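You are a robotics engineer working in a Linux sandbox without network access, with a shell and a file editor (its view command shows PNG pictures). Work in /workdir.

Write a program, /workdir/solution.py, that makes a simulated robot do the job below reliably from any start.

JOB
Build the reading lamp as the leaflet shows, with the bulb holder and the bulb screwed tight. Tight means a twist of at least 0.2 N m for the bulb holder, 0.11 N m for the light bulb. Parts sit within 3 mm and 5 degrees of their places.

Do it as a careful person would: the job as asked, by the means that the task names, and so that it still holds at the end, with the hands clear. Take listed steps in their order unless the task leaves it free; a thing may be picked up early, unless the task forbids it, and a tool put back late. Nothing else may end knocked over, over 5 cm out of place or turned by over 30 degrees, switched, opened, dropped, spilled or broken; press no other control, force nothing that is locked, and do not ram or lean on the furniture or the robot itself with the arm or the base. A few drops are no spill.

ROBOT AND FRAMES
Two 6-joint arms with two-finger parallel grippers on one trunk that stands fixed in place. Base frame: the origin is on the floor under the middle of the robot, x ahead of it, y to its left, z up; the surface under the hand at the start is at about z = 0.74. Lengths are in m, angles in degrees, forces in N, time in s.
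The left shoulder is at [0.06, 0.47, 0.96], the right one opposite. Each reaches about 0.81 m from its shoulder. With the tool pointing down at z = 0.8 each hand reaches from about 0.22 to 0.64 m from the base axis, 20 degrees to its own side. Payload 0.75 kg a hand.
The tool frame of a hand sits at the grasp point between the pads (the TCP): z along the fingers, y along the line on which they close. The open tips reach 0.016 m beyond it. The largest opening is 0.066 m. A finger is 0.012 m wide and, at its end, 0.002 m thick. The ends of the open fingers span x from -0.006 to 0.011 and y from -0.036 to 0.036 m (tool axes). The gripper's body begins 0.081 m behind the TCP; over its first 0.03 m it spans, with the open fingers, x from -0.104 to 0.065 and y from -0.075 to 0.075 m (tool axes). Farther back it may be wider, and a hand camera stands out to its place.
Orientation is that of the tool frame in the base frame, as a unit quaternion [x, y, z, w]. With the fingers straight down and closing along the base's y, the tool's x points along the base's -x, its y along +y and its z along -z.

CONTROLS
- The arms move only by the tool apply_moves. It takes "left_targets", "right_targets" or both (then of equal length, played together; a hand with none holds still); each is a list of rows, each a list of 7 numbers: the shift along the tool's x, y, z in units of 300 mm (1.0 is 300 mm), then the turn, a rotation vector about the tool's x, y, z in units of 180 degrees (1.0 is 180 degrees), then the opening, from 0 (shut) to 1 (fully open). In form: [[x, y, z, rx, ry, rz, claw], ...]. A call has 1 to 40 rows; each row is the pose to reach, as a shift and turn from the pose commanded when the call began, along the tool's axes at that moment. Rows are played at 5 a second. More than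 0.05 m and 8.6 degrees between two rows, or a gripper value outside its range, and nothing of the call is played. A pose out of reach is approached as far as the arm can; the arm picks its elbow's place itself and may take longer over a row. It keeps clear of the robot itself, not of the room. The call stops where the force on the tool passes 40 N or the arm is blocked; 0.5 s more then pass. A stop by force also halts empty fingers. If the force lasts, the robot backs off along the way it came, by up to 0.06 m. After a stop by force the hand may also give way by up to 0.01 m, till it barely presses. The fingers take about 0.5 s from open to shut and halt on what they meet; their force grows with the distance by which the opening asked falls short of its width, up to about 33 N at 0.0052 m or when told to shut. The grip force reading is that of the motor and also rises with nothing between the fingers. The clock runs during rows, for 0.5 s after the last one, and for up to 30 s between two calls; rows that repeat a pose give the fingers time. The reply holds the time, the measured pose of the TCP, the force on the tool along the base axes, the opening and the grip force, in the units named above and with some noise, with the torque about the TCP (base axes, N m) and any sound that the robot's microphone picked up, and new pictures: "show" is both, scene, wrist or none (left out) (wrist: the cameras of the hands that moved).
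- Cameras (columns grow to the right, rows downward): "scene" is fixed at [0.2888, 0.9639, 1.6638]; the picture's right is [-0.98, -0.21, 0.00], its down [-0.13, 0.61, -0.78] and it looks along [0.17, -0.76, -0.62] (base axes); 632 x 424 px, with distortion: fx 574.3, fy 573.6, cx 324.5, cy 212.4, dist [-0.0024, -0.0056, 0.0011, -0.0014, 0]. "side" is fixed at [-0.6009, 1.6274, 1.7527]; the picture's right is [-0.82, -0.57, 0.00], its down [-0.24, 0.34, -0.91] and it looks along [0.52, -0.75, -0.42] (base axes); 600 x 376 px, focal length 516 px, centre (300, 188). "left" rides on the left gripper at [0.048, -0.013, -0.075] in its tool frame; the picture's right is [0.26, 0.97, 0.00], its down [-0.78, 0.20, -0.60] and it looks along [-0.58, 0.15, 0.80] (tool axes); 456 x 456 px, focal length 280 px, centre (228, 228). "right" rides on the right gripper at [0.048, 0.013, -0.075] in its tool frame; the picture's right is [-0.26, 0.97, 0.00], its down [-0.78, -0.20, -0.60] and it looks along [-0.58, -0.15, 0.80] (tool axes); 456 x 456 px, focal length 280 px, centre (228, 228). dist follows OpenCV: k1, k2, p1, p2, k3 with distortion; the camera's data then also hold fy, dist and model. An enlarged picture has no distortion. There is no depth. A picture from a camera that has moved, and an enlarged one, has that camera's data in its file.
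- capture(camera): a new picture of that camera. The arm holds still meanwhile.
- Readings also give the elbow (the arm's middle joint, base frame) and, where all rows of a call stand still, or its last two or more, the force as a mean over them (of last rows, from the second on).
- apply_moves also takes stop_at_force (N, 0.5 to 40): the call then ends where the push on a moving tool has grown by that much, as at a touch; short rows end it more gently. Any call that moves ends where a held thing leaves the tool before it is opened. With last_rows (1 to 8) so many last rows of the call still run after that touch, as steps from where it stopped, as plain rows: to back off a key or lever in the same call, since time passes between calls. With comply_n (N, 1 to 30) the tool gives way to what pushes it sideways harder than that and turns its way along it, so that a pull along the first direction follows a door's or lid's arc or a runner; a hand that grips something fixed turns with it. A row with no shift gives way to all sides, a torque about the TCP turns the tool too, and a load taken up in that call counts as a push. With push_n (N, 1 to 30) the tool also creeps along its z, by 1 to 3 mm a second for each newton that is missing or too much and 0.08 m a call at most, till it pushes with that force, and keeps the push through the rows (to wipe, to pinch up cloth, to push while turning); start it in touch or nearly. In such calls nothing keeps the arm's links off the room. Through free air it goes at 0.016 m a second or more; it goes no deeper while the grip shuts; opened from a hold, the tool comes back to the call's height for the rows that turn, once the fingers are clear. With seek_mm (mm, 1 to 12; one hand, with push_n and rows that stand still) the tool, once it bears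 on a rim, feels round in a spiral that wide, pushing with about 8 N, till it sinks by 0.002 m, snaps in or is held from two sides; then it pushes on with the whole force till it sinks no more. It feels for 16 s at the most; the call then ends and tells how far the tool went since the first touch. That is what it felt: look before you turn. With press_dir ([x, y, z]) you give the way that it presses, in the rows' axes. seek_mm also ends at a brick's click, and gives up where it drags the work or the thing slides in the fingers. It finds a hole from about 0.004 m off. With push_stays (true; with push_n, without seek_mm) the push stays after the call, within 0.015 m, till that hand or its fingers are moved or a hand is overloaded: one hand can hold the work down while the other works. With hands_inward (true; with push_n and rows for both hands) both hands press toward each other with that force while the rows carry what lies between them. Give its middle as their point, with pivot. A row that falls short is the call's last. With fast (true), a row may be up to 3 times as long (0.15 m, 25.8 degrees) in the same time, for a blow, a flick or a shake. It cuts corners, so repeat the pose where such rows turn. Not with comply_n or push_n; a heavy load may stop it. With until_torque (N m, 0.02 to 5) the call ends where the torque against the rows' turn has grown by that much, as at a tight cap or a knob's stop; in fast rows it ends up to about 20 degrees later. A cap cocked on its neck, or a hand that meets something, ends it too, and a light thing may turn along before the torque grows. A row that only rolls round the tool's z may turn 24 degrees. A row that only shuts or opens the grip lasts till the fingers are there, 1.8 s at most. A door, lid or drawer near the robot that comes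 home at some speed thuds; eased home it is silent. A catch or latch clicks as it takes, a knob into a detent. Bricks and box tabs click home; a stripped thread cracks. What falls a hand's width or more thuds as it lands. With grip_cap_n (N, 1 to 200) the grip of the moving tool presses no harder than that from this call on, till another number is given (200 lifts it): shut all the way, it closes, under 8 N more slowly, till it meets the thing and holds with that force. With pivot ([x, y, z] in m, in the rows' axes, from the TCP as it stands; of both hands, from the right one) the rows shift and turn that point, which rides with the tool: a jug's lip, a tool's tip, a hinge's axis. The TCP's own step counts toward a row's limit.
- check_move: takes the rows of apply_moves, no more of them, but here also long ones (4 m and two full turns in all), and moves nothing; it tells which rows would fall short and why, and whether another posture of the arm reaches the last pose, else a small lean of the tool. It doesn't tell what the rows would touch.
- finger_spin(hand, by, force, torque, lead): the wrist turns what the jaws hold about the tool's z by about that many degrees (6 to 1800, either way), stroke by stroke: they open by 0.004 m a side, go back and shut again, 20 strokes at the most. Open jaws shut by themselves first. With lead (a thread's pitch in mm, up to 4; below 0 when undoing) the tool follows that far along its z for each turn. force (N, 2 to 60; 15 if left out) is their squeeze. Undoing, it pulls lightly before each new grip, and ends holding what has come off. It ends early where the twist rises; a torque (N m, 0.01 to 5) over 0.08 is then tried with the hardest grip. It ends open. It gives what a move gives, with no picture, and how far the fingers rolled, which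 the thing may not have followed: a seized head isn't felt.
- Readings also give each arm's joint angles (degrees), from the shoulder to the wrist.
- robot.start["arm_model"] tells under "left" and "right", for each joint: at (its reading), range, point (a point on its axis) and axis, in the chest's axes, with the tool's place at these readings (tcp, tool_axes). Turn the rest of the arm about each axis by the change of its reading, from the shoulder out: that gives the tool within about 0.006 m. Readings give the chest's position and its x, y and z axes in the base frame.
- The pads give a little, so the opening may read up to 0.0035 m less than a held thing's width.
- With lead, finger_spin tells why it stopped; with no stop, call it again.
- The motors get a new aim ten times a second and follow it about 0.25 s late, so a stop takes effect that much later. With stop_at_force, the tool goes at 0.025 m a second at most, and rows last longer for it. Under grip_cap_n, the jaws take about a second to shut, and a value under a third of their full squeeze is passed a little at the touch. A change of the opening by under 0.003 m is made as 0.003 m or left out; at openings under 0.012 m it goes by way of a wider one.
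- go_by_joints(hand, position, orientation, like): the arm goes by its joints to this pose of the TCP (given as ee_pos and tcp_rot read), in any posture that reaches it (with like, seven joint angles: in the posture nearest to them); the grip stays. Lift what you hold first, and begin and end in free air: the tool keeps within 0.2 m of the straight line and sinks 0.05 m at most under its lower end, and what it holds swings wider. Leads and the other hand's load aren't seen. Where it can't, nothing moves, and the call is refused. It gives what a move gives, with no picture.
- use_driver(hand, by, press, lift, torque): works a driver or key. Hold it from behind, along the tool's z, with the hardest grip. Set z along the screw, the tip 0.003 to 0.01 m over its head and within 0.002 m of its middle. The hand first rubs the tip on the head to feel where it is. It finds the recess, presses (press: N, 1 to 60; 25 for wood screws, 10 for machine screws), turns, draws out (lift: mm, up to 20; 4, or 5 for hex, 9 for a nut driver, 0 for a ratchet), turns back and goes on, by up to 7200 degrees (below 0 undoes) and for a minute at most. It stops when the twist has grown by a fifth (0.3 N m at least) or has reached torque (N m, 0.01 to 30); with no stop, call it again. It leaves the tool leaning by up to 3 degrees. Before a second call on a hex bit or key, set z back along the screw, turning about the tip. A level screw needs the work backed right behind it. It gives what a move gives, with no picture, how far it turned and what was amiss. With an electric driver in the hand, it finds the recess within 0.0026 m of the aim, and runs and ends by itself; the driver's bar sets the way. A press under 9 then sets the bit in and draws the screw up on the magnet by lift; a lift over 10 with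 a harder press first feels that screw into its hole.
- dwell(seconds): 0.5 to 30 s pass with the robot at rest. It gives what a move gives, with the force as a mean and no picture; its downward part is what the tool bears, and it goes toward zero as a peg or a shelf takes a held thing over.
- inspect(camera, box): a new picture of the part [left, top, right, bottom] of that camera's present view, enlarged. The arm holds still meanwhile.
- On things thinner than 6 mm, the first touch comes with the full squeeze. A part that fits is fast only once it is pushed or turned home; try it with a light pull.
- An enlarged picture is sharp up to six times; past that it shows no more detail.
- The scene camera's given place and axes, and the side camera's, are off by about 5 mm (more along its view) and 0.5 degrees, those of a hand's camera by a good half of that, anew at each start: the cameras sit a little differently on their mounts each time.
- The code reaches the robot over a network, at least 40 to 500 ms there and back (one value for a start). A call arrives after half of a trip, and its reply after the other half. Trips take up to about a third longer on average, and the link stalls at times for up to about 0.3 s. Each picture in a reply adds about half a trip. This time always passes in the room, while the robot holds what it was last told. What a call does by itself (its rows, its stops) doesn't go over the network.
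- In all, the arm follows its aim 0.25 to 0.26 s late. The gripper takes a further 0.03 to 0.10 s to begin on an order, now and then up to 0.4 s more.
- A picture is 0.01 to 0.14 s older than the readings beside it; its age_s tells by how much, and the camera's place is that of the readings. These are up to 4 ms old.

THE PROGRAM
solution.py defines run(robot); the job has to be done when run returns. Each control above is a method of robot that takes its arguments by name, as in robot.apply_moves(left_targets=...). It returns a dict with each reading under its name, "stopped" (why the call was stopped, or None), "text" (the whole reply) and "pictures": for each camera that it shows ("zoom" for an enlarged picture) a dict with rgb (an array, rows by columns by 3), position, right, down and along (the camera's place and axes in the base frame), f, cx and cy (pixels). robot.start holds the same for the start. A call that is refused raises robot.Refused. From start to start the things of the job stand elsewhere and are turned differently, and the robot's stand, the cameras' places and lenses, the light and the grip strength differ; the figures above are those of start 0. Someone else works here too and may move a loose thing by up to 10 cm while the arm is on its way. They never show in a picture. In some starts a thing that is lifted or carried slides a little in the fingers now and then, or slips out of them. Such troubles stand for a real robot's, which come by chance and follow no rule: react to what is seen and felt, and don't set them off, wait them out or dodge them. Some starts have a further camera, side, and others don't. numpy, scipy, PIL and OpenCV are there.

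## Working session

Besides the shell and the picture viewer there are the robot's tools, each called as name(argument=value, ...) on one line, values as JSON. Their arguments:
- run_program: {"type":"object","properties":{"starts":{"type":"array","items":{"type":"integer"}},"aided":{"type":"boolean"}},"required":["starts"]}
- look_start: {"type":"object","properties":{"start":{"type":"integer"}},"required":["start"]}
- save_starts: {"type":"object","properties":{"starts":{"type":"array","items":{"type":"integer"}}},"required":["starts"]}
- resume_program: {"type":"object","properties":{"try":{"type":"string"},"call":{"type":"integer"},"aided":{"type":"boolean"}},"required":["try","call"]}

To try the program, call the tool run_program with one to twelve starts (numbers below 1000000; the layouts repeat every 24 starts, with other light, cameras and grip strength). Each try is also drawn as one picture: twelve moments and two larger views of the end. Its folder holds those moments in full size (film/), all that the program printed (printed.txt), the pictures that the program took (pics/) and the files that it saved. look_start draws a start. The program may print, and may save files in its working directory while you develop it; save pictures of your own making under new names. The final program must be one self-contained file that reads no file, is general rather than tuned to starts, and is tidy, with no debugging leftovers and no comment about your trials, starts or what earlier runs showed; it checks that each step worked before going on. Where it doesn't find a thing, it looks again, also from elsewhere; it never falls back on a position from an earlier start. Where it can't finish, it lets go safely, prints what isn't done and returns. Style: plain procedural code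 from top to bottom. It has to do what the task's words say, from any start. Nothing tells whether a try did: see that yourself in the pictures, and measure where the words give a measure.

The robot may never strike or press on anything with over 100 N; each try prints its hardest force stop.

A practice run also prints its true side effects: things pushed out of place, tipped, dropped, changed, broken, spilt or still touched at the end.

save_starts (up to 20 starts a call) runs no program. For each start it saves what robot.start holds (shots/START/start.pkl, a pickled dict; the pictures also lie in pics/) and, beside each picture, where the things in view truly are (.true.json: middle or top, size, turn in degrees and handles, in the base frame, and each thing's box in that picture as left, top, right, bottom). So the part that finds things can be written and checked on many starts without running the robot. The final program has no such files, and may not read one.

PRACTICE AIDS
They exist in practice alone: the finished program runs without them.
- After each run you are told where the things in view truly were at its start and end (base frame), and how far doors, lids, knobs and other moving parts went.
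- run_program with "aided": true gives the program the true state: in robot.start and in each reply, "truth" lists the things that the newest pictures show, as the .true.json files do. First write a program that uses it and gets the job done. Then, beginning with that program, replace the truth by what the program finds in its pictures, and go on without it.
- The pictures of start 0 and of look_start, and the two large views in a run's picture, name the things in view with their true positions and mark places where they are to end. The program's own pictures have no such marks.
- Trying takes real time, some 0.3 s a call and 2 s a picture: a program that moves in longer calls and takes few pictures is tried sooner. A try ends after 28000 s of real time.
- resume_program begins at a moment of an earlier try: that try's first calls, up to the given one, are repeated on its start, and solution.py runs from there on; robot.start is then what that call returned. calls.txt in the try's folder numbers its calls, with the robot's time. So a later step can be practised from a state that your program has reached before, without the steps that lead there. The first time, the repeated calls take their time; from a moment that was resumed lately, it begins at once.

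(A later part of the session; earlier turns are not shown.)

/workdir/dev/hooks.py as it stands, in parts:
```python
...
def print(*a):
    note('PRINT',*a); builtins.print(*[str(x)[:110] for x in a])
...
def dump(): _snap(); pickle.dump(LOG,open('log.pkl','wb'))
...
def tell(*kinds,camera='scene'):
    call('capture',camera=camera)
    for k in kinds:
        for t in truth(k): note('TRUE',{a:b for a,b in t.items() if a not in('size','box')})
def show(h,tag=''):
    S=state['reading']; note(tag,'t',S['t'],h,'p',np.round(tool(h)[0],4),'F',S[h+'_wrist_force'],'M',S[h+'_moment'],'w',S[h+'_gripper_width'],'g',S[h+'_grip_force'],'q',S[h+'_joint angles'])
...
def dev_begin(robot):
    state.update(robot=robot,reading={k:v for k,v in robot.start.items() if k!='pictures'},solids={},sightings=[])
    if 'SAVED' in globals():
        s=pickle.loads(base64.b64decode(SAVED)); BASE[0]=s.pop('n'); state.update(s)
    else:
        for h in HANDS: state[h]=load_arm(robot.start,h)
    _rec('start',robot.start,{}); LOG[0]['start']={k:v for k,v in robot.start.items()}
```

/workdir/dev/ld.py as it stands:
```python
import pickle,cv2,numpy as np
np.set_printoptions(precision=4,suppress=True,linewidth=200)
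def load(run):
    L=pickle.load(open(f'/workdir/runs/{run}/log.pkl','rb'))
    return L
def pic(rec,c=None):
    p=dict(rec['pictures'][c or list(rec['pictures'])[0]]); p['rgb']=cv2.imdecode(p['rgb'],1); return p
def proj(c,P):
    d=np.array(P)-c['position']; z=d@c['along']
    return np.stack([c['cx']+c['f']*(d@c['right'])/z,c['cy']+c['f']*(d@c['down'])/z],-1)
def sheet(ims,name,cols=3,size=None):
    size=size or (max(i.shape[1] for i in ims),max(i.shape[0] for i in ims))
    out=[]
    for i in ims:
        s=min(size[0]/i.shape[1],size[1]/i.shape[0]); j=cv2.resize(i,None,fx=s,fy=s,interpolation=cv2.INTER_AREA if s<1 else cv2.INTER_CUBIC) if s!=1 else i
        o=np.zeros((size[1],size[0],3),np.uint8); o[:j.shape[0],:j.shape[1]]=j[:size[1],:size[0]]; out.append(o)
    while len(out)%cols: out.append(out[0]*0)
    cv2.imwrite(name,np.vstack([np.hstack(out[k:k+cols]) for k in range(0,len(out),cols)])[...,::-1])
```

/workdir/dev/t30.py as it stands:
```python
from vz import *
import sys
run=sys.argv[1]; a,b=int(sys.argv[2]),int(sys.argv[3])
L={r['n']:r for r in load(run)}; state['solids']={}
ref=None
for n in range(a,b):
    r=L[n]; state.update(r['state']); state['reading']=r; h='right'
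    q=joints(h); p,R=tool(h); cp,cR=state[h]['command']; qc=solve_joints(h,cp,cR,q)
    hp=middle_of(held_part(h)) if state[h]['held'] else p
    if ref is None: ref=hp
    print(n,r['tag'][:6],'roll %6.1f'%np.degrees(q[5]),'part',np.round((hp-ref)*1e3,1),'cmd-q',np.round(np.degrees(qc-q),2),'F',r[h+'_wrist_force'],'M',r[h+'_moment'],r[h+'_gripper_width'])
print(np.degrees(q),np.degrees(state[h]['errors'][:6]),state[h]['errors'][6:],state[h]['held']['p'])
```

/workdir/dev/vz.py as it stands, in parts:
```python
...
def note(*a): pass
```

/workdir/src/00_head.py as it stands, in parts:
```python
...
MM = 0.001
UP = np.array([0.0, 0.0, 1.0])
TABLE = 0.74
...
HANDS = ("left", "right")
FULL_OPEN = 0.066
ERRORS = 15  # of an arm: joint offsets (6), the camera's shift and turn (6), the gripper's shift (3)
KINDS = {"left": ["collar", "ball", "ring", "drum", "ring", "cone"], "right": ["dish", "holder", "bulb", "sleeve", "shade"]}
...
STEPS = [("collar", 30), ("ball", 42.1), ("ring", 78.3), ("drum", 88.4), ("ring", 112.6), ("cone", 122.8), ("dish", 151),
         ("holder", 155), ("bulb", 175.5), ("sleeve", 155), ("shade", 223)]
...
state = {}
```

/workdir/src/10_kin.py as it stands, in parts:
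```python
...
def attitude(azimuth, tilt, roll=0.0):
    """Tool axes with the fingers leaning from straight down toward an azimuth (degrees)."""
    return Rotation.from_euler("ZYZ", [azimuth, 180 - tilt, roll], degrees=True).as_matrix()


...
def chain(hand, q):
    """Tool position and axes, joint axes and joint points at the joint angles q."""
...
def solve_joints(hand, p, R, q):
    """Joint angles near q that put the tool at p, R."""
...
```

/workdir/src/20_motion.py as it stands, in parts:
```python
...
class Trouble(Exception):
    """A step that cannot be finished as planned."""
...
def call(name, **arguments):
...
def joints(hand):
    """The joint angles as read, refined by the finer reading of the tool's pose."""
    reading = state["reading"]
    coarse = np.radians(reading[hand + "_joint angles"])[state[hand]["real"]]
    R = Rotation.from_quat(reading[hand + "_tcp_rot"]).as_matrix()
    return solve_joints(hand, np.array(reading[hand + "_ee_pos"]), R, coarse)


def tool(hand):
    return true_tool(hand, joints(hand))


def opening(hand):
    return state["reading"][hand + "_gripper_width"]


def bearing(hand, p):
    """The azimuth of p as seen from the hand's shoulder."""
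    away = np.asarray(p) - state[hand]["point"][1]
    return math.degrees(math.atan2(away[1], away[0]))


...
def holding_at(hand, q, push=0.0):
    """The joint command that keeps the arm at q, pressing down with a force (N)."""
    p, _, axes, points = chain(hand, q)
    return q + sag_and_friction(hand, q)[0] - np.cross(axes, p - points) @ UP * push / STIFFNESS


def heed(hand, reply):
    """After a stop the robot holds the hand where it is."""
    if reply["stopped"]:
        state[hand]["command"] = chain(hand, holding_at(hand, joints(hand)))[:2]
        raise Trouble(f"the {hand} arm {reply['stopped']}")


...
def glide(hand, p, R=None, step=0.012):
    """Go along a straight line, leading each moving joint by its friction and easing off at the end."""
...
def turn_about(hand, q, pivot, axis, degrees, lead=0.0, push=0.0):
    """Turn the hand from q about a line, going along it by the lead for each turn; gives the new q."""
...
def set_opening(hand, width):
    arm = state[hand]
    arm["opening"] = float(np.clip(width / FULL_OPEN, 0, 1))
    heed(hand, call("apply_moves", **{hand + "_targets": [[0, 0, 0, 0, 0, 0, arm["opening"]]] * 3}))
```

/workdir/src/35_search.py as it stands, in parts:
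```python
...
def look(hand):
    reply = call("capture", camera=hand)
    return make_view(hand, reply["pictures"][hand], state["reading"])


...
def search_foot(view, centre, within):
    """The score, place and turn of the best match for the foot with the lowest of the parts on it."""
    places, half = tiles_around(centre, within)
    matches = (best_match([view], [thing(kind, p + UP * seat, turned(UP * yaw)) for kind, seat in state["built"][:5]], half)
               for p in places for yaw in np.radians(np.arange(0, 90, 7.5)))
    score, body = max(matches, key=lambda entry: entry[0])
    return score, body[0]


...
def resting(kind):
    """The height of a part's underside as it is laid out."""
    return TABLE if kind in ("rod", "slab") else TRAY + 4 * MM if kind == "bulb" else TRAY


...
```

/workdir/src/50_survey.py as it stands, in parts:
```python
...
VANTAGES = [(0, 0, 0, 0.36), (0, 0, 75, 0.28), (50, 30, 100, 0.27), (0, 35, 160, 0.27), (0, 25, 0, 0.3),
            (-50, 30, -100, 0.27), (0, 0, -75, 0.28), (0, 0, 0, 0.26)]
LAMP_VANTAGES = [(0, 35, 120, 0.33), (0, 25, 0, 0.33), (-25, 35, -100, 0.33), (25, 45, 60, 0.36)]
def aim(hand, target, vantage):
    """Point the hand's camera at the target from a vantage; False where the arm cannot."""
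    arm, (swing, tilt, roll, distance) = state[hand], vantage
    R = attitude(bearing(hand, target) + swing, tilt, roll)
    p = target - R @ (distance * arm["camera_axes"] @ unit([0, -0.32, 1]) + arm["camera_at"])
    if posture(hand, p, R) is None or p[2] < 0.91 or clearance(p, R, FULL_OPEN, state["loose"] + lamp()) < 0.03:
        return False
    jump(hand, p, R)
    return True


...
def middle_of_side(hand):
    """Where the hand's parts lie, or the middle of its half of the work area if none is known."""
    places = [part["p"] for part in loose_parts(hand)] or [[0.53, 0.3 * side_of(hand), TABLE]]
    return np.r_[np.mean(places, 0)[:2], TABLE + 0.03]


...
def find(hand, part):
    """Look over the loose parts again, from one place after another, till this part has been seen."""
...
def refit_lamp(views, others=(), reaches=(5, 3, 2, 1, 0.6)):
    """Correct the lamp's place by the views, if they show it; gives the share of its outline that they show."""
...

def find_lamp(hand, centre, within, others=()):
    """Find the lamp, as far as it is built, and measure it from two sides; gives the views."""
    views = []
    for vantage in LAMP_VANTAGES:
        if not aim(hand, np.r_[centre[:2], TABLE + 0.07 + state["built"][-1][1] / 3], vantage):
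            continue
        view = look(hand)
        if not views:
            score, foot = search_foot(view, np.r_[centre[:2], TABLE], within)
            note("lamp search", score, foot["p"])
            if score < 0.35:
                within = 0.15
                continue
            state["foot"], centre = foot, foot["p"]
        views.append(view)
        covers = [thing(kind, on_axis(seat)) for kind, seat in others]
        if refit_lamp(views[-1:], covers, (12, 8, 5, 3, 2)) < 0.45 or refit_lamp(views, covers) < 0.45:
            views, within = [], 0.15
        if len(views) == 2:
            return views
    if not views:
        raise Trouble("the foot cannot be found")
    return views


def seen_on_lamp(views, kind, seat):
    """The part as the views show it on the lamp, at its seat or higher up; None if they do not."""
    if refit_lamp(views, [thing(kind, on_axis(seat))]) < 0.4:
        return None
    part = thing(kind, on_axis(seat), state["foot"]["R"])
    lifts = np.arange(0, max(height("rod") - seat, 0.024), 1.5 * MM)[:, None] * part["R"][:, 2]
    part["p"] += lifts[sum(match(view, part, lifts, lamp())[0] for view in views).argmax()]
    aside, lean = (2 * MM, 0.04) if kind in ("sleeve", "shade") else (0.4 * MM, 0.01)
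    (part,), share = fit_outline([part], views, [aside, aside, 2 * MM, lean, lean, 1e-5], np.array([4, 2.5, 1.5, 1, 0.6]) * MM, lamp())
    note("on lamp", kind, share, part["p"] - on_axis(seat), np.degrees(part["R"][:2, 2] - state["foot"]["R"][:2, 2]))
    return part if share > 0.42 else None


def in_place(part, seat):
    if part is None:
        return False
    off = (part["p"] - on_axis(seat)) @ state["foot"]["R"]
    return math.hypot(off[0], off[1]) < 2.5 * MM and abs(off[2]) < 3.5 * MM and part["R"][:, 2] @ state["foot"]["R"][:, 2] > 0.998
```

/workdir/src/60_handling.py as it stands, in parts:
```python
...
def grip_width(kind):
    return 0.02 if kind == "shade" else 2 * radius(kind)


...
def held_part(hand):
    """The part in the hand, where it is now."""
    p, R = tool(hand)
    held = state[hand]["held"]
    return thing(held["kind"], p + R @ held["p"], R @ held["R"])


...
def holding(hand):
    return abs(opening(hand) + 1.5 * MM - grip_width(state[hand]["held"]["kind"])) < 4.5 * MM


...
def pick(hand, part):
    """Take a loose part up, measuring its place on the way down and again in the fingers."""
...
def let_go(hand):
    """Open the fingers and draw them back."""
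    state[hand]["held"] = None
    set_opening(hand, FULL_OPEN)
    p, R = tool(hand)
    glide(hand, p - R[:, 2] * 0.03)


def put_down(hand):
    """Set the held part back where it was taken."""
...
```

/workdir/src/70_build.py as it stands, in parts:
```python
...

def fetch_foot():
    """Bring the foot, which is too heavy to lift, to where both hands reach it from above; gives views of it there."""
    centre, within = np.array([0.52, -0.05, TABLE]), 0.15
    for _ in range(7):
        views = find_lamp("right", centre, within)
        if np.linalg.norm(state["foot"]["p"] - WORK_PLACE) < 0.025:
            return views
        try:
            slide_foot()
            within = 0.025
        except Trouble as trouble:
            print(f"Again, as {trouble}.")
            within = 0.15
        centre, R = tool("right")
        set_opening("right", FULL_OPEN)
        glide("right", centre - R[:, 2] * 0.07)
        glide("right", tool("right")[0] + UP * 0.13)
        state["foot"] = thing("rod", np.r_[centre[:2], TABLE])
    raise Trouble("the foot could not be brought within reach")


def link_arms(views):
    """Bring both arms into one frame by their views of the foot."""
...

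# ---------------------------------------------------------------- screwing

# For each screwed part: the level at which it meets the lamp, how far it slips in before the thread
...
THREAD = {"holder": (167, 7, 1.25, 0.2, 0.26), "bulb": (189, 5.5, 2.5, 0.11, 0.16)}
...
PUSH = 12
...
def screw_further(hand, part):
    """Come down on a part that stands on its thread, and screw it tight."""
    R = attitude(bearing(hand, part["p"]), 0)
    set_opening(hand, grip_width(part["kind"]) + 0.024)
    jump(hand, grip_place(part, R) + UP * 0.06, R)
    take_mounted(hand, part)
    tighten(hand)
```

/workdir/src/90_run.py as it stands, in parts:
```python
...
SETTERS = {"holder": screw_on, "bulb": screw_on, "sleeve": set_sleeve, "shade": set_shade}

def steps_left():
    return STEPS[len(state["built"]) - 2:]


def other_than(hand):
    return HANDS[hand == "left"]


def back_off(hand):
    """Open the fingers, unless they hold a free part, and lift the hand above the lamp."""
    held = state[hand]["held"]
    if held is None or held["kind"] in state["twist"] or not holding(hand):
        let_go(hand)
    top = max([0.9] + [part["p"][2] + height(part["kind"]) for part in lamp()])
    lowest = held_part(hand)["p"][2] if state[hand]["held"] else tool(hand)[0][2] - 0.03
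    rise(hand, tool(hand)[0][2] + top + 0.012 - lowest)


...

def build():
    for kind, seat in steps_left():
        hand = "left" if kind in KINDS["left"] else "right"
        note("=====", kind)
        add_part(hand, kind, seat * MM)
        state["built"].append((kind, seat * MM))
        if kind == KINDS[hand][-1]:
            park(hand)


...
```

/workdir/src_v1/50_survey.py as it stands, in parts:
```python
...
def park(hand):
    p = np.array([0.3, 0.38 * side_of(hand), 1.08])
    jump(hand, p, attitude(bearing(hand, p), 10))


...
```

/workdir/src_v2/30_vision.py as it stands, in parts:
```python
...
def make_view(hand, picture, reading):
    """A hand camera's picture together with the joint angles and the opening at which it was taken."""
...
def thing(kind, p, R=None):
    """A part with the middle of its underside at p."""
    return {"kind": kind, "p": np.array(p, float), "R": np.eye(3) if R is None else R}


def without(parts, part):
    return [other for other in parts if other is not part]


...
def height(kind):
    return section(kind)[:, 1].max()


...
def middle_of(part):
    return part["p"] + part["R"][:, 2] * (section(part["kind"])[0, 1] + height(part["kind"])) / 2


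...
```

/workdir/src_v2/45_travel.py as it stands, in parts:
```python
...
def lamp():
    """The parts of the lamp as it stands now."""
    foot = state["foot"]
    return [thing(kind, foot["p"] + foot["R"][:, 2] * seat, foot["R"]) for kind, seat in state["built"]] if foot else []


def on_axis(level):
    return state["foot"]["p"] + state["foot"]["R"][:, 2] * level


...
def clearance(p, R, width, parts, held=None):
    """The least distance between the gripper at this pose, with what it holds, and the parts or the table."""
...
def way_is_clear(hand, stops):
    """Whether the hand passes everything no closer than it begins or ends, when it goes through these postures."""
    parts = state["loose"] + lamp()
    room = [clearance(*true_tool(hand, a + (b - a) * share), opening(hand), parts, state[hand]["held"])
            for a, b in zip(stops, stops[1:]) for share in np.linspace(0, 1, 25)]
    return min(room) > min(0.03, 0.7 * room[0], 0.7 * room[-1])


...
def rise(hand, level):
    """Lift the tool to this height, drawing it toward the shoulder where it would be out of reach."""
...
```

View /workdir/dev/a.png

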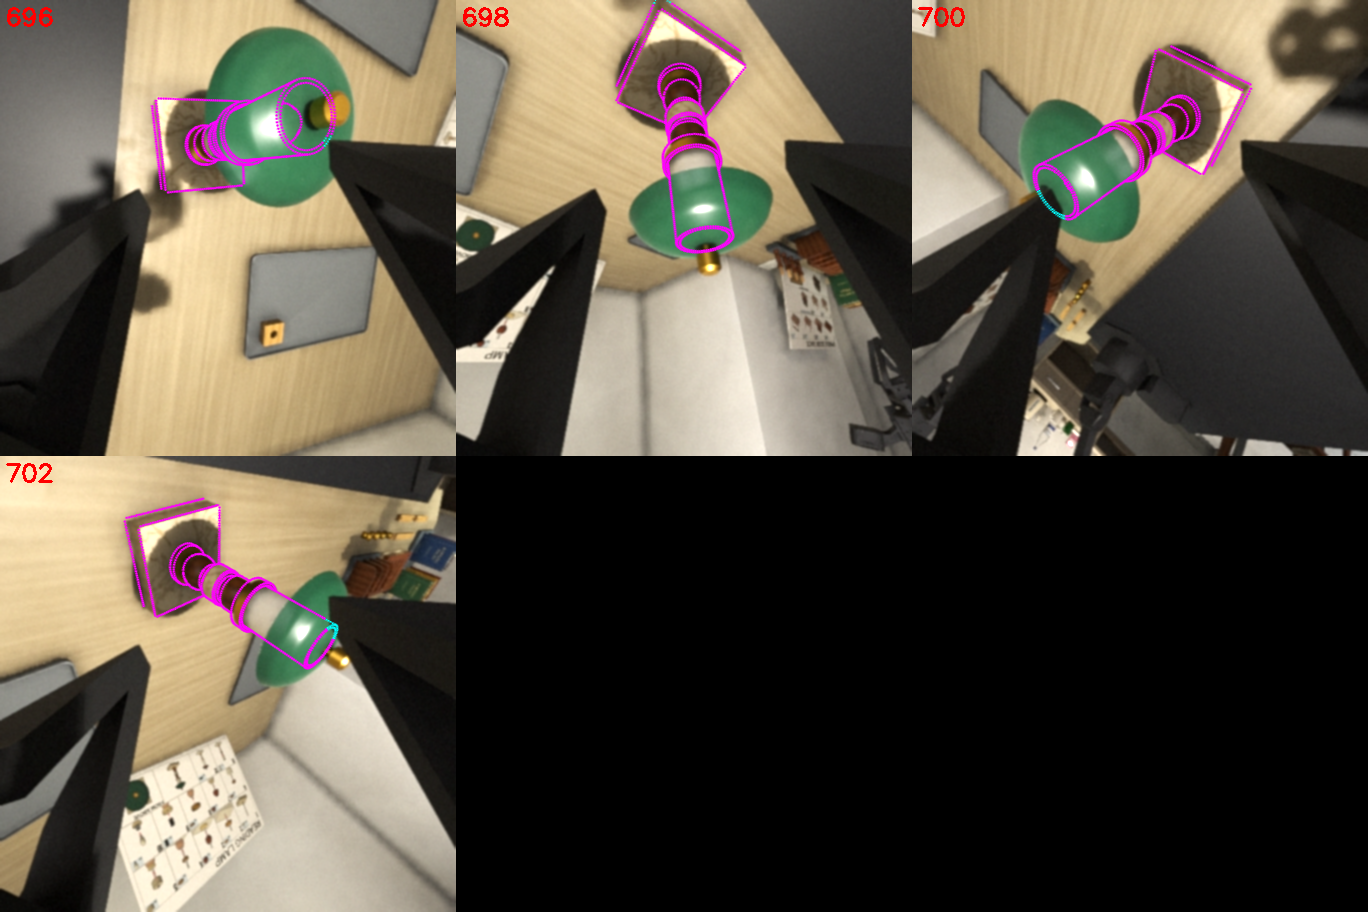

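```bash
cd /workdir/dev; python3 - <<'E'
from vz import *
for s,a,b in ((7,595,700),(12,575,640)):
    L={r['n']:r for r in load(f'029_start{s}')}
    for n in range(a,b):
        r=L[n]
        if r['pictures'] and any(t['name']=='light bulb' for t in r['truth']): print(s,n,r['tag'],r['right_joint angles'][-1],[(t['name'],t['centre'],t['yaw'],t['tilt']) for t in r.get('truth',[]) if t['name'] in('bulb holder','lamp foot','light bulb')])
E
python3 t30.py 029_start7 606 630 2>&1 | cut -c1-170
```

```text
7 606 inspect -114.6 [('lamp foot', [0.305, -0.102, 0.823], -85.0, 0), ('bulb holder', [0.305, -0.102, 0.912], 29.0, 0), ('light bulb', [0.305, -0.102, 0.945], 99.0, 0)]
7 620 inspect -114.9 [('lamp foot', [0.307, -0.105, 0.823], -88.0, 0), ('bulb holder', [0.307, -0.105, 0.912], 26.0, 0), ('light bulb', [0.307, -0.105, 0.945], 57.0, 0)]
7 633 capture -101.4 [('lamp foot', [0.312, -0.111, 0.823], -94.0, 0), ('bulb holder', [0.312, -0.111, 0.912], 19.0, 0), ('light bulb', [0.312, -0.111, 0.945], 43.0, 0)]
7 636 capture -101.4 [('lamp foot', [0.312, -0.111, 0.823], -94.0, 0), ('bulb holder', [0.312, -0.111, 0.912], 19.0, 0), ('light bulb', [0.312, -0.111, 0.945], 43.0, 0)]
7 638 capture 126.4 [('lamp foot', [0.312, -0.111, 0.823], -94.0, 0), ('bulb holder', [0.312, -0.111, 0.912], 19.0, 0), ('light bulb', [0.312, -0.111, 0.945], 43.0, 0)]
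7 640 capture 0.9 [('lamp foot', [0.312, -0.111, 0.823], -94.0, 0), ('bulb holder', [0.312, -0.111, 0.912], 19.0, 0), ('light bulb', [0.312, -0.111, 0.945], 43.0, 0)]
7 642 capture -53.9 [('lamp foot', [0.312, -0.111, 0.823], -94.0, 0), ('bulb holder', [0.312, -0.111, 0.912], 19.0, 0), ('light bulb', [0.312, -0.111, 0.945], 43.0, 0)]
7 644 capture -21.8 [('lamp foot', [0.312, -0.111, 0.823], -94.0, 0), ('bulb holder', [0.312, -0.111, 0.912], 19.0, 0), ('light bulb', [0.312, -0.111, 0.945], 43.0, 0)]
7 647 capture -24.1 [('lamp foot', [0.312, -0.111, 0.823], -94.0, 0), ('bulb holder', [0.312, -0.111, 0.912], 19.0, 0), ('light bulb', [0.312, -0.111, 0.945], 43.0, 0)]
7 649 capture 126.2 [('lamp foot', [0.312, -0.111, 0.823], -94.0, 0), ('bulb holder', [0.312, -0.111, 0.912], 19.0, 0), ('light bulb', [0.312, -0.111, 0.945], 43.0, 0)]
7 651 capture 0.5 [('lamp foot', [0.312, -0.111, 0.823], -94.0, 0), ('bulb holder', [0.312, -0.111, 0.912], 19.0, 0), ('light bulb', [0.312, -0.111, 0.945], 43.0, 0)]
7 653 capture -53.7 [('lamp foot', [0.312, -0.111, 0.823], -94.0, 0), ('bulb holder', [0.312, -0.111, 0.912], 19.0, 0), ('light bulb', [0.312, -0.111, 0.945], 43.0, 0)]
7 655 capture -21.4 [('lamp foot', [0.312, -0.111, 0.823], -94.0, 0), ('bulb holder', [0.312, -0.111, 0.912], 19.0, 0), ('light bulb', [0.312, -0.111, 0.945], 43.0, 0)]
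7 658 capture -24.1 [('lamp foot', [0.312, -0.111, 0.823], -94.0, 0), ('bulb holder', [0.312, -0.111, 0.912], 19.0, 0), ('light bulb', [0.312, -0.111, 0.945], 43.0, 0)]
7 660 capture 126.4 [('lamp foot', [0.312, -0.111, 0.823], -94.0, 0), ('bulb holder', [0.312, -0.111, 0.912], 19.0, 0), ('light bulb', [0.312, -0.111, 0.945], 43.0, 0)]
7 662 capture 0.4 [('lamp foot', [0.312, -0.111, 0.823], -94.0, 0), ('bulb holder', [0.312, -0.111, 0.912], 19.0, 0), ('light bulb', [0.312, -0.111, 0.945], 43.0, 0)]
7 664 capture -54.3 [('lamp foot', [0.312, -0.111, 0.823], -94.0, 0), ('bulb holder', [0.312, -0.111, 0.912], 19.0, 0), ('light bulb', [0.312, -0.111, 0.945], 43.0, 0)]
7 666 capture -21.8 [('lamp foot', [0.312, -0.111, 0.823], -94.0, 0), ('bulb holder', [0.312, -0.111, 0.912], 19.0, 0), ('light bulb', [0.312, -0.111, 0.945], 43.0, 0)]
7 669 capture -24.4 [('lamp foot', [0.312, -0.111, 0.823], -94.0, 0), ('bulb holder', [0.312, -0.111, 0.912], 19.0, 0), ('light bulb', [0.312, -0.111, 0.945], 43.0, 0)]
7 671 capture 126.5 [('lamp foot', [0.312, -0.111, 0.823], -94.0, 0), ('bulb holder', [0.312, -0.111, 0.912], 19.0, 0), ('light bulb', [0.312, -0.111, 0.945], 43.0, 0)]
7 673 capture 0.8 [('lamp foot', [0.312, -0.111, 0.823], -94.0, 0), ('bulb holder', [0.312, -0.111, 0.912], 19.0, 0), ('light bulb', [0.312, -0.111, 0.945], 43.0, 0)]
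7 675 capture -54.5 [('lamp foot', [0.312, -0.111, 0.823], -94.0, 0), ('bulb holder', [0.312, -0.111, 0.912], 19.0, 0), ('light bulb', [0.312, -0.111, 0.945], 43.0, 0)]
7 677 capture -21.9 [('lamp foot', [0.312, -0.111, 0.823], -94.0, 0), ('bulb holder', [0.312, -0.111, 0.912], 19.0, 0), ('light bulb', [0.312, -0.111, 0.945], 43.0, 0)]
7 680 capture -24.6 [('lamp foot', [0.312, -0.111, 0.823], -94.0, 0), ('bulb holder', [0.312, -0.111, 0.912], 19.0, 0), ('light bulb', [0.312, -0.111, 0.945], 43.0, 0)]
7 682 capture 126.4 [('lamp foot', [0.312, -0.111, 0.823], -94.0, 0), ('bulb holder', [0.312, -0.111, 0.912], 19.0, 0), ('light bulb', [0.312, -0.111, 0.945], 43.0, 0)]
7 684 capture 1.0 [('lamp foot', [0.312, -0.111, 0.823], -94.0, 0), ('bulb holder', [0.312, -0.111, 0.912], 19.0, 0), ('light bulb', [0.312, -0.111, 0.945], 43.0, 0)]
7 686 capture -53.5 [('lamp foot', [0.312, -0.111, 0.823], -94.0, 0), ('bulb holder', [0.312, -0.111, 0.912], 19.0, 0), ('light bulb', [0.312, -0.111, 0.945], 43.0, 0)]
7 688 capture -22.2 [('lamp foot', [0.312, -0.111, 0.823], -94.0, 0), ('bulb holder', [0.312, -0.111, 0.912], 19.0, 0), ('light bulb', [0.312, -0.111, 0.945], 43.0, 0)]
7 691 capture -24.8 [('lamp foot', [0.312, -0.111, 0.823], -94.0, 0), ('bulb holder', [0.312, -0.111, 0.912], 19.0, 0), ('light bulb', [0.312, -0.111, 0.945], 43.0, 0)]
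7 693 capture 126.9 [('lamp foot', [0.312, -0.111, 0.823], -94.0, 0), ('bulb holder', [0.312, -0.111, 0.912], 19.0, 0), ('light bulb', [0.312, -0.111, 0.945], 43.0, 0)]
7 695 capture 0.2 [('lamp foot', [0.312, -0.111, 0.823], -94.0, 0), ('bulb holder', [0.312, -0.111, 0.912], 19.0, 0), ('light bulb', [0.312, -0.111, 0.945], 43.0, 0)]
7 697 capture -54.0 [('lamp foot', [0.312, -0.111, 0.823], -94.0, 0), ('bulb holder', [0.312, -0.111, 0.912], 19.0, 0), ('light bulb', [0.312, -0.111, 0.945], 43.0, 0)]
7 699 capture -22.0 [('lamp foot', [0.312, -0.111, 0.823], -94.0, 0), ('bulb holder', [0.312, -0.111, 0.912], 19.0, 0), ('light bulb', [0.312, -0.111, 0.945], 43.0, 0)]
12 581 inspect -114.5 [('lamp foot', [0.284, -0.081, 0.823], -68.0, 0), ('bulb holder', [0.284, -0.081, 0.912], 39.0, 0), ('light bulb', [0.284, -0.081, 0.947], -60.0, 0)]
12 605 inspect -114.4 [('lamp foot', [0.284, -0.081, 0.823], -67.0, 0), ('bulb holder', [0.284, -0.081, 0.912], 39.0, 0), ('light bulb', [0.284, -0.081, 0.945], 57.0, 0)]
12 614 capture -106.2 [('lamp foot', [0.286, -0.082, 0.823], -69.0, 0), ('bulb holder', [0.286, -0.082, 0.912], 37.0, 0), ('light bulb', [0.286, -0.082, 0.945], 48.0, 0)]
12 616 capture -0.7 [('lamp foot', [0.286, -0.082, 0.823], -69.0, 0), ('bulb holder', [0.286, -0.082, 0.912], 37.0, 0), ('light bulb', [0.286, -0.082, 0.945], 48.0, 0)]
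12 618 inspect -2.5 [('lamp foot', [0.286, -0.082, 0.823], -69.0, 0), ('bulb holder', [0.286, -0.082, 0.912], 37.0, 0), ('light bulb', [0.286, -0.082, 0.945], 48.0, 0)]
12 620 inspect -2.7 [('lamp foot', [0.286, -0.082, 0.823], -69.0, 0), ('bulb holder', [0.286, -0.082, 0.912], 37.0, 0), ('light bulb', [0.286, -0.082, 0.945], 48.0, 0)]
12 626 inspect -2.7 [('lamp foot', [0.286, -0.082, 0.823], -69.0, 0), ('bulb holder', [0.286, -0.082, 0.912], 37.0, 0), ('light bulb', [0.286, -0.082, 0.945], 48.0, 0)]
12 629 capture -11.8 [('lamp foot', [0.286, -0.082, 0.823], -69.0, 0), ('bulb holder', [0.286, -0.082, 0.912], 37.0, 0), ('light bulb', [0.286, -0.082, 0.945], 48.0, 0)]
12 631 inspect -2.6 [('lamp foot', [0.286, -0.082, 0.823], -69.0, 0), ('bulb holder', [0.286, -0.082, 0.912], 37.0, 0), ('light bulb', [0.286, -0.082, 0.945], 48.0, 0)]
12 634 inspect -3.0 [('lamp foot', [0.286, -0.082, 0.823], -69.0, 0), ('bulb holder', [0.286, -0.082, 0.912], 37.0, 0), ('light bulb', [0.286, -0.082, 0.945], 48.0, 0)]
606 inspec roll -114.6 part [0. 0. 0.] cmd-q [ 0.22 -1.46 -0.06  0.   -0.21 -0.18] F [2.3, 2.0, 0.1] M [-0.04, -0.01, -0.02] 0.0518
607 apply_ roll -114.6 part [-1.1 -2.   1.2] cmd-q [ 0.01 -1.25 -0.44  0.12  0.07  0.1 ] F [-0.8, -1.0, -2.3] M [0.16, -0.13, -0.01] 0.0518
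608 apply_ roll -114.5 part [-0.8 -1.8  3. ] cmd-q [ 0.03 -1.25 -0.1   0.12 -0.28  0.01] F [0.4, 2.2, -0.5] M [-0.2, 0.1, -0.02] 0.0518
609 apply_ roll -114.6 part [-1.3 -1.6  0.9] cmd-q [ 0.06 -1.21 -0.56 -0.09  0.29  0.07] F [3.2, 4.7, 1.3] M [-0.09, 0.06, 0.02] 0.0518
610 apply_ roll -114.5 part [ -0.8  -1.5 -19. ] cmd-q [ 0.06 -1.23 -0.51 -0.15  0.36 -0.03] F [3.3, 6.2, 0.8] M [-0.46, 0.09, -0.01] 0.0298
611 apply_ roll -109.9 part [ -0.9   0.2 -19.6] cmd-q [-0.08  0.34  0.45 -0.1   0.54  0.46] F [5.8, 12.3, 15.6] M [-0.3, 0.06, 0.03] 0.0298
612 apply_ roll  -95.1 part [ -0.7   0.1 -19.7] cmd-q [ 0.01  0.35  0.42 -0.21  0.58  0.74] F [5.9, 10.6, 14.1] M [-0.22, 0.04, 0.04] 0.0298
613 apply_ roll  -80.1 part [ -0.6  -0.2 -19.8] cmd-q [ 0.04  0.45  0.28 -0.19  0.71  0.82] F [2.7, 4.2, 9.4] M [0.22, -0.2, 0.12] 0.0298
614 apply_ roll  -75.5 part [ -0.4  -0.4 -19.8] cmd-q [ 0.08  0.46  0.3  -0.21  0.67  1.19] F [1.4, 3.2, 7.1] M [0.34, -0.24, 0.14] 0.0298
615 apply_ roll  -70.2 part [  1.8  -2.3 -19.7] cmd-q [0.3  0.53 0.2  0.12 0.71 0.96] F [2.8, -0.2, 6.6] M [0.35, -0.18, 0.18] 0.0298
616 apply_ roll  -70.2 part [ 2.2 -1.9  0.1] cmd-q [ 0.05 -1.32 -0.32 -0.    0.02 -0.05] F [4.2, 2.7, 0.0] M [-0.13, 0.23, 0.03] 0.0298
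617 apply_ roll  -70.2 part [ 2.2 -2.   0.2] cmd-q [ 0.06 -1.3  -0.33 -0.    0.01 -0.04] F [2.5, 4.9, 0.6] M [0.03, -0.03, -0.02] 0.0518
618 apply_ roll  -92.5 part [ 2.1 -1.7 -0.2] cmd-q [-0.11 -1.39 -0.25  0.26 -0.06 -0.31] F [3.8, 5.8, 1.9] M [-0.15, 0.0, -0.01] 0.0518
619 apply_ roll -114.8 part [ 2.4 -1.9 -0.1] cmd-q [-0.03 -1.28 -0.31  0.23 -0.   -0.39] F [0.2, 2.2, 0.2] M [-0.19, 0.04, -0.03] 0.0518
620 inspec roll -114.8 part [ 2.4 -1.9 -0.1] cmd-q [-0.03 -1.28 -0.31  0.23 -0.   -0.39] F [0.2, 2.2, 0.2] M [-0.19, 0.04, -0.03] 0.0518
621 apply_ roll -115.2 part [ 2.3 -4.6  1.5] cmd-q [ 0.1  -1.34 -0.17 -0.03 -0.06  0.23] F [2.4, 4.8, 0.7] M [0.01, 0.0, -0.04] 0.0518
622 apply_ roll -115.0 part [ 1.7 -5.1  0.8] cmd-q [ 0.01 -1.25 -0.44  0.13  0.08  0.1 ] F [1.3, 3.0, 0.0] M [-0.09, 0.03, 0.0] 0.0518
623 apply_ roll -114.9 part [ 1.5 -5.5  1.9] cmd-q [ 0.03 -1.22 -0.25  0.09 -0.3  -0.09] F [-0.4, -0.8, -1.3] M [0.03, -0.05, 0.03] 0.0518
624 apply_ roll -115.1 part [ 0.8 -5.5 -0.3] cmd-q [ 0.07 -1.25 -0.65 -0.17  0.12  0.11] F [-1.9, -2.7, -2.9] M [0.15, -0.12, 0.04] 0.0518
625 apply_ roll -115.0 part [  2.1  -4.7 -19.4] cmd-q [ 0.02 -1.26 -0.46 -0.07 -0.    0.04] F [0.2, 0.6, -0.7] M [-0.09, 0.09, -0.02] 0.0298
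626 apply_ roll -110.9 part [  2.7  -4.2 -19.5] cmd-q [ 0.07  0.41  0.45 -0.03  0.34  0.93] F [6.4, 9.6, 14.5] M [-0.38, 0.27, 0.21] 0.0298
627 apply_ roll -105.7 part [  3.6  -4.7 -19.8] cmd-q [0.02 0.38 0.44 0.33 0.39 0.72] F [6.8, 7.5, 12.9] M [-0.33, 0.21, 0.13] 0.0298
628 apply_ roll -100.9 part [  6.2  -6.8 -19.9] cmd-q [0.34 0.38 0.43 0.58 0.35 0.98] F [8.6, 6.3, 13.5] M [-0.43, 0.22, 0.23] 0.0298
629 apply_ roll -100.7 part [ 5.5 -7.4 -0.3] cmd-q [ 0.1  -1.28 -0.41 -0.    0.07 -0.24] F [3.2, 4.7, 0.3] M [-0.22, 0.34, 0.01] 0.0298
Traceback (most recent call last):
  File "/workdir/dev/t30.py", line 12, in <module>
    print(np.degrees(q),np.degrees(state[h]['errors'][:6]),state[h]['errors'][6:],state[h]['held']['p'])
                                                                                  ~~~~~~~~~~~~~~~~^^^^^
TypeError: 'NoneType' object is not subscriptable
```

```bash
cd /workdir/dev; cat > t34.py <<'E'
from ld import *
import sys,glob
for f in sorted(glob.glob(f'/workdir/runs/{sys.argv[1]}_start*')):
    L=load(f.split('/')[-1]); last={}
    for r in L:
        T={t['name']:t for t in r.get('truth',[])} if r['pictures'] else {}
        for a,b in (('bulb holder','lamp foot'),('light bulb','bulb holder')):
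            if a in T and b in T and T[a]['centre'][2]>.9 and abs(T[a]['centre'][0]-T[b]['centre'][0])<.003: last[a]=((T[a]['yaw']-T[b]['yaw']+180)%360-180,T[a]['foot_top_z'][0])
    print(f[-12:],last,{k:round(float(v),2) for k,v in L[-1]['state']['twist'].items()})
E
python3 t34.py 029
```

```text
s/029_start0 {'bulb holder': (138.0, 0.895)} {'holder': 0.27}
/029_start10 {'bulb holder': (153.0, 0.895), 'light bulb': (10.0, 0.915)} {'holder': 0.27, 'bulb': 0.2}
/029_start11 {'bulb holder': (147.0, 0.895), 'light bulb': (16.0, 0.915)} {'holder': 0.29, 'bulb': 0.17}
/029_start12 {'bulb holder': (106.0, 0.895), 'light bulb': (11.0, 0.915)} {'holder': 0.29, 'bulb': 0.16}
/029_start13 {'bulb holder': (166.0, 0.895)} {'holder': 0.11}
s/029_start2 {'bulb holder': (121.0, 0.895), 'light bulb': (11.0, 0.915)} {'holder': 0.27, 'bulb': 0.17}
s/029_start3 {} {}
s/029_start4 {'bulb holder': (129.0, 0.895), 'light bulb': (18.0, 0.915)} {'holder': 0.3, 'bulb': 0.18}
s/029_start5 {'bulb holder': (100.0, 0.895), 'light bulb': (18.0, 0.915)} {'holder': 0.31, 'bulb': 0.19}
s/029_start6 {'bulb holder': (95.0, 0.895), 'light bulb': (22.0, 0.915)} {'holder': 0.35, 'bulb': 0.17}
s/029_start7 {'bulb holder': (113.0, 0.895), 'light bulb': (24.0, 0.915)} {'holder': 0.27, 'bulb': 0.17}
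s/029_start9 {'bulb holder': (140.0, 0.895)} {'holder': 0.08}
```

```bash
cd /workdir; cp -r src src_v3; python3 - <<'E'
import re
def sub(f,a,b):
    s=open(f).read(); assert s.count(a)==1,(f,a,s.count(a)); open(f,'w').write(s.replace(a,b))
sub('src/20_motion.py','''    """After a stop the robot holds the hand where it is."""
    if reply["stopped"]:
        state[hand]["command"] = chain(hand, holding_at(hand, joints(hand)))[:2]
        raise Trouble(f"the {hand} arm {reply['stopped']}")
''','''    """After a stop, or where a move falls short, the robot holds the hand where it is."""
    if reply["stopped"] or "out of reach" in reply["text"]:
        state[hand]["command"] = chain(hand, holding_at(hand, joints(hand)))[:2]
        raise Trouble(f"the {hand} arm {reply['stopped'] or 'fell short'}")
''')
sub('src/35_search.py','''    """The score, place and turn of the best match for the foot with the lowest of the parts on it."""''','''    """The best place and turn for the foot with the lowest of the parts on it."""''')
sub('src/35_search.py','''    score, body = max(matches, key=lambda entry: entry[0])
    return score, body[0]
''','''    return max(matches, key=lambda entry: entry[0])[1][0]
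''')
sub('src/45_travel.py','''def on_axis(level):''','''def steps_left():
    return STEPS[len(state["built"]) - 2:]


def unconfirmed():
    """The next part, in a list, if it is neither in a hand nor known to lie loose, and so may be on the lamp."""
    kinds = [kind for kind, _ in steps_left()]
    at_large = Counter(kinds) - Counter(part["kind"] for part in state["loose"] + [state[hand]["held"] for hand in HANDS] if part)
    return [thing(kind, on_axis(seat * MM)) for kind, seat in steps_left()[:1] if state["foot"] and kind in at_large]


def obstacles():
    return state["loose"] + lamp() + unconfirmed()


def on_axis(level):''')
sub('src/45_travel.py','''    parts = state["loose"] + lamp()
''','''    parts = obstacles()
''')
sub('src/50_survey.py','clearance(p, R, FULL_OPEN, state["loose"] + lamp())','clearance(p, R, FULL_OPEN, obstacles())')
s=open('src/50_survey.py').read()
a=s.index('def find_lamp'); b=s.index('def seen_on_lamp')
s=s[:a]+'''def find_lamp(hand, centre, within):
    """Find the lamp, as far as it is built, and measure it from two sides; gives the views."""
    views = []
    for vantage in LAMP_VANTAGES + LAMP_VANTAGES[:2]:
        if not aim(hand, np.r_[centre[:2], TABLE + 0.07 + state["built"][-1][1] / 3], vantage):
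            continue
        view, before = look(hand), state["foot"]
        if not views:
            state["foot"] = search_foot(view, np.r_[centre[:2], TABLE], within)
        if refit_lamp([view], unconfirmed(), (12, 8, 5, 3, 2)) > 0.45 and refit_lamp([*views, view], unconfirmed()) > 0.45:
            views, centre = [*views, view], state["foot"]["p"]
            note("lamp found", centre)
            if len(views) == 2:
                break
        else:
            state["foot"], within = before, 0.15
            note("lamp not found")
    if not views:
        raise Trouble("the foot cannot be found")
    return views


'''+s[b:]
open('src/50_survey.py','w').write(s)
sub('src/90_run.py','''def steps_left():
    return STEPS[len(state["built"]) - 2:]


''','')
E
cat > dev/t35.py <<'E'
# lamp search: true and false candidates
from vz import *
import copy,time
for s in (0,2,7,9,13):
    L=load(f'029_start{s}'); state['solids']={}
    ns=[int(l.split()[0][1:]) for l in open(f'/workdir/runs/029_start{s}/notes.txt') if 'lamp search' in l]
    for n in ns[:3]+ns[-4:]:
        r=L[n]; h=r['args']['camera']; out=[]
        for off,within in (((0,0,0),.025),((.07,.05,0),.15),((.12,.12,0),.05),((.1,-.14,0),.05),((.0,.13,0),.05)):
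            state.update(copy.deepcopy(r['state'])); state['reading']=r
            v=make_view(h,pic(r),r); p0=state['foot']['p'].copy(); t=time.time()
            try: state['foot']=search_foot(v,np.r_[p0[:2],TABLE]+off,within)
            except ValueError: out.append('empty'); continue
            a=refit_lamp([v],unconfirmed(),(12,8,5,3,2)); b=refit_lamp([v],unconfirmed())
            out.append('%.2f %.2f d%3.0f'%(a,b,np.linalg.norm(state['foot']['p']-p0)*1e3))
        print(s,n,h,len(state['built']),' | '.join(out),flush=True)
E
cd dev; timeout 570 python3 t35.py
```

```text
0 38 right 2 0.81 0.80 d  0 | 0.81 0.80 d  0 | 0.27 0.26 d 76 | 0.24 0.31 d 93 | 0.23 0.24 d 59
0 53 right 2 0.87 0.85 d  0 | 0.87 0.85 d  0 | 0.24 0.23 d110 | 0.18 0.15 d169 | 0.18 0.19 d103
0 57 right 2 0.79 0.79 d  0 | 0.79 0.79 d  0 | 0.31 0.31 d123 | 0.13 0.12 d136 | 0.26 0.24 d161
0 611 right 9 0.72 0.72 d  1 | 0.73 0.71 d  1 | 0.18 0.22 d 65 | 0.12 0.13 d 89 | 0.22 0.22 d135
0 613 right 9 0.64 0.64 d  2 | 0.64 0.64 d  2 | 0.27 0.29 d 73 | 0.12 0.11 d137 | 0.17 0.17 d193
0 615 right 9 0.63 0.63 d  1 | 0.62 0.63 d  1 | 0.22 0.21 d118 | 0.15 0.14 d118 | 0.15 0.15 d134
0 617 right 9 0.69 0.69 d  1 | 0.68 0.69 d  1 | 0.25 0.23 d 99 | 0.10 0.11 d150 | 0.23 0.25 d 98
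2 36 right 2 0.71 0.72 d  0 | 0.71 0.72 d  0 | 0.23 0.24 d 96 | 0.23 0.22 d 74 | 0.17 0.17 d125
2 51 right 2 0.87 0.86 d  0 | 0.87 0.87 d  0 | 0.07 0.08 d218 | 0.22 0.16 d123 | 0.20 0.21 d 92
2 56 left 2 0.77 0.77 d  0 | 0.76 0.77 d  0 | 0.18 0.19 d123 | 0.32 0.33 d266 | 0.20 0.16 d198
2 773 right 12 0.73 0.71 d  3 | 0.72 0.71 d  3 | 0.16 0.18 d203 | 0.12 0.13 d189 | 0.12 0.12 d139
2 775 right 12 0.64 0.63 d  4 | 0.63 0.63 d  4 | 0.19 0.20 d210 | 0.07 0.08 d223 | 0.13 0.14 d140
2 777 right 12 0.69 0.70 d  4 | 0.68 0.69 d  4 | 0.18 0.18 d173 | 0.15 0.14 d 85 | 0.14 0.11 d142
2 779 right 12 0.61 0.61 d  3 | 0.61 0.62 d  3 | 0.16 0.17 d100 | 0.09 0.08 d128 | 0.11 0.11 d152
7 38 right 2 0.73 0.73 d  0 | 0.73 0.73 d  0 | 0.18 0.14 d244 | 0.16 0.20 d110 | 0.23 0.23 d 55
7 55 right 2 0.87 0.87 d  0 | 0.87 0.87 d  0 | 0.21 0.21 d107 | 0.11 0.11 d123 | 0.18 0.17 d 63
```

```bash
cd /workdir; python3 - <<'E'
def sub(f,a,b):
    s=open(f).read(); assert s.count(a)==1,(f,a,s.count(a)); open(f,'w').write(s.replace(a,b))
sub('src/60_handling.py','''        centre, R = tool("right")
        set_opening("right", FULL_OPEN)
        glide("right", centre - R[:, 2] * 0.07)
        glide("right", tool("right")[0] + UP * 0.13)
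''','''        centre = tool("right")[0]
        set_opening("right", FULL_OPEN)
        rise("right", 0.96)
''')
sub('src/60_handling.py','''def fetch_foot():
    """Bring''','''def fetch_foot():
    """Bring''')
sub('src/50_survey.py','''    views = []
    for vantage in VANTAGES:
        if aim(hand, middle_of_side(hand), vantage):''','''    views = []
    state["loose"] = [part for part in state["loose"] if part["kind"] not in KINDS[hand]]
    state[hand]["errors"] = np.zeros(ERRORS)
    for vantage in VANTAGES:
        if aim(hand, middle_of_side(hand), vantage):''')
sub('src/50_survey.py','abs(off[2]) < 3.5 * MM','abs(off[2]) < 4 * MM')
sub('src/70_build.py','''# ---------------------------------------------------------------- screwing
''','''def take_off(hand, part):
    """Lift a part that sits wrongly off the lamp again."""
    home, top = state[hand]["taken_at"], max(each["p"][2] + height(each["kind"]) for each in lamp())
    state["loose"].append(part)
    try:
        pick(hand, part)
    finally:
        state["loose"], state[hand]["taken_at"] = without(state["loose"], part), home
    rise(hand, tool(hand)[0][2] + top + 0.02 - held_part(hand)["p"][2])


# ---------------------------------------------------------------- screwing
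''')
s=open('src/90_run.py').read()
a=s.index('def back_off'); b=s.index('def build')
s=s[:a]+'''def lose(kind, near):
    """Count a part among the loose ones again, to be looked for near a place."""
    state["twist"].pop(kind, None)
    state["loose"].append(thing(kind, np.r_[near[:2], resting(kind)]))


def back_off(hand):
    """Open the fingers, unless they hold a free part, and lift the hand above the lamp."""
    held, here = state[hand]["held"], tool(hand)[0]
    if held and not holding(hand) and np.linalg.norm((here - state["foot"]["p"])[:2]) > 0.05:
        lose(held["kind"], here)
    if held is None or held["kind"] in state["twist"] or not holding(hand):
        let_go(hand)
    top = max([0.9] + [part["p"][2] + height(part["kind"]) for part in lamp() + unconfirmed()])
    lowest = held_part(hand)["p"][2] if state[hand]["held"] else tool(hand)[0][2] - 0.03
    rise(hand, tool(hand)[0][2] + top + 0.012 - lowest)


def take_stock(hand, kind, seat, start_over):
    """After a mishap, get clear and see where the lamp and the part are; gives the part if it is on the lamp."""
    back_off(hand)
    if state[hand]["held"]:
        if start_over:
            put_down(hand)
        park(hand)
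        find_lamp(other_than(hand), state["foot"]["p"], 0.025)
        park(other_than(hand))
    elif unconfirmed():
        mounted = seen_on_lamp(find_lamp(hand, state["foot"]["p"], 0.025), kind, seat)
        if mounted:
            return mounted
        lose(kind, state["foot"]["p"])
    return None


def is_done(part, seat):
    return in_place(part, seat) and (part["kind"] not in THREAD or state["twist"].get(part["kind"], 0) >= THREAD[part["kind"]][3])


def add_part(hand, kind, seat):
    """Put a part on the lamp and see that it is in its place; after a mishap, look again and go on from there."""
    for attempt in range(10):
        try:
            mounted = take_stock(hand, kind, seat, attempt % 3 == 0) if attempt else None
            if is_done(mounted, seat):
                return
            if mounted and kind in THREAD:
                screw_further(hand, mounted)
            else:
                if mounted:
                    take_off(hand, mounted)
                elif not state[hand]["held"]:
                    part = next((part for part in state["loose"] if part["kind"] == kind), None)
                    if part is None:
                        raise Trouble(f"the {kind} has not been seen")
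                    find(hand, part)
                    pick(hand, part)
                SETTERS.get(kind, thread_on)(hand, seat)
            if is_done(seen_on_lamp([look(hand)], kind, seat), seat):
                return
        except Trouble as trouble:
            print(f"Looking again, as {trouble}.")
    raise Trouble(f"the {kind} could not be put in its place")


def patiently(hand, step, *arguments):
    """Take a step, and after a mishap take it again."""
    for _ in range(2):
        try:
            return step(*arguments)
        except Trouble as trouble:
            print(f"Looking again, as {trouble}.")
            back_off(hand)
    return step(*arguments)


def get_ready():
    """Calibrate the arms, find the parts, and bring the foot within reach of both hands."""
    for hand in HANDS:
        park(hand)
    for hand in HANDS:
        patiently(hand, survey, hand)
        park(hand)
    seen = [(patiently("right", fetch_foot), lamp())]
    park("right")
    seen.append((patiently("left", find_lamp, "left", state["foot"]["p"], 0.05), lamp()))
    link_arms(seen)


'''+s[b:]
open('src/90_run.py','w').write(s)
sub('src/70_build.py','''    R = attitude(bearing(hand, part["p"]), 0)
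    set_opening(hand, grip_width(part["kind"]) + 0.024)''','''    R = attitude(bearing(hand, part["p"]), 0)
    state["twist"].setdefault(part["kind"], 0.0)
    set_opening(hand, grip_width(part["kind"]) + 0.024)''')
E
cat > dev/e25.py <<'E'
# repeat the step of 029_start9 #458, look at the truth, then go on with the recovery
def run(robot):
    try:
        dev_begin(robot); hand='right'
        qc=solve_joints(hand,*state[hand]['command'],joints(hand)); q=qc.copy()
        for _ in range(20): q=q+qc-holding_at(hand,q,PUSH)
        pivot=np.array(PIVOT); axis=-state['foot']['R'][:,2]
        tell('holder','rod','dish')if 0 else None
        try:
            for k in range(6):
                q=turn_about(hand,q,pivot,axis,5,1.25*MM,PUSH); show(hand)
        except Trouble as e:
            note(e); show(hand)
        tell('holder','rod','dish','collar'); show(hand)
        call('inspect',camera='scene',box=[250,120,400,270]) if 0 else None
        look(hand)
        call('dwell',seconds=1); show(hand)
    except Exception: traceback.print_exc()
    finally: dump()
E
cd dev; python3 - <<'E'
from vz import *
L={r['n']:r for r in load('029_start9')}; state['solids']={}
for n in (444,445,446,447):
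    r=L[n]; state.update(r['state']); state['reading']=r
    print(n,r['tag'],opening('right'),middle_of(held_part('right')) if state['right']['held'] else None)
E
```

```text
444 inspect 0.0462 None
445 apply_moves 0.0462 None
446 apply_moves 0.0248 [ 0.2938 -0.0836  0.9161]
447 apply_moves 0.0248 [ 0.2942 -0.0846  0.916 ]Traceback (most recent call last):
  File "<stdin>", line 3, in <module>
  File "<stdin>", line 2, in sub
AssertionError: ('src/60_handling.py', '        centre, R = tool("right")\n        set_opening("right", FULL_OPEN)\n        glide("right", centre - R[:, 2] * 0.07)\n        glide("right", tool("right")[0] + UP * 0.13)\n', 0)
```

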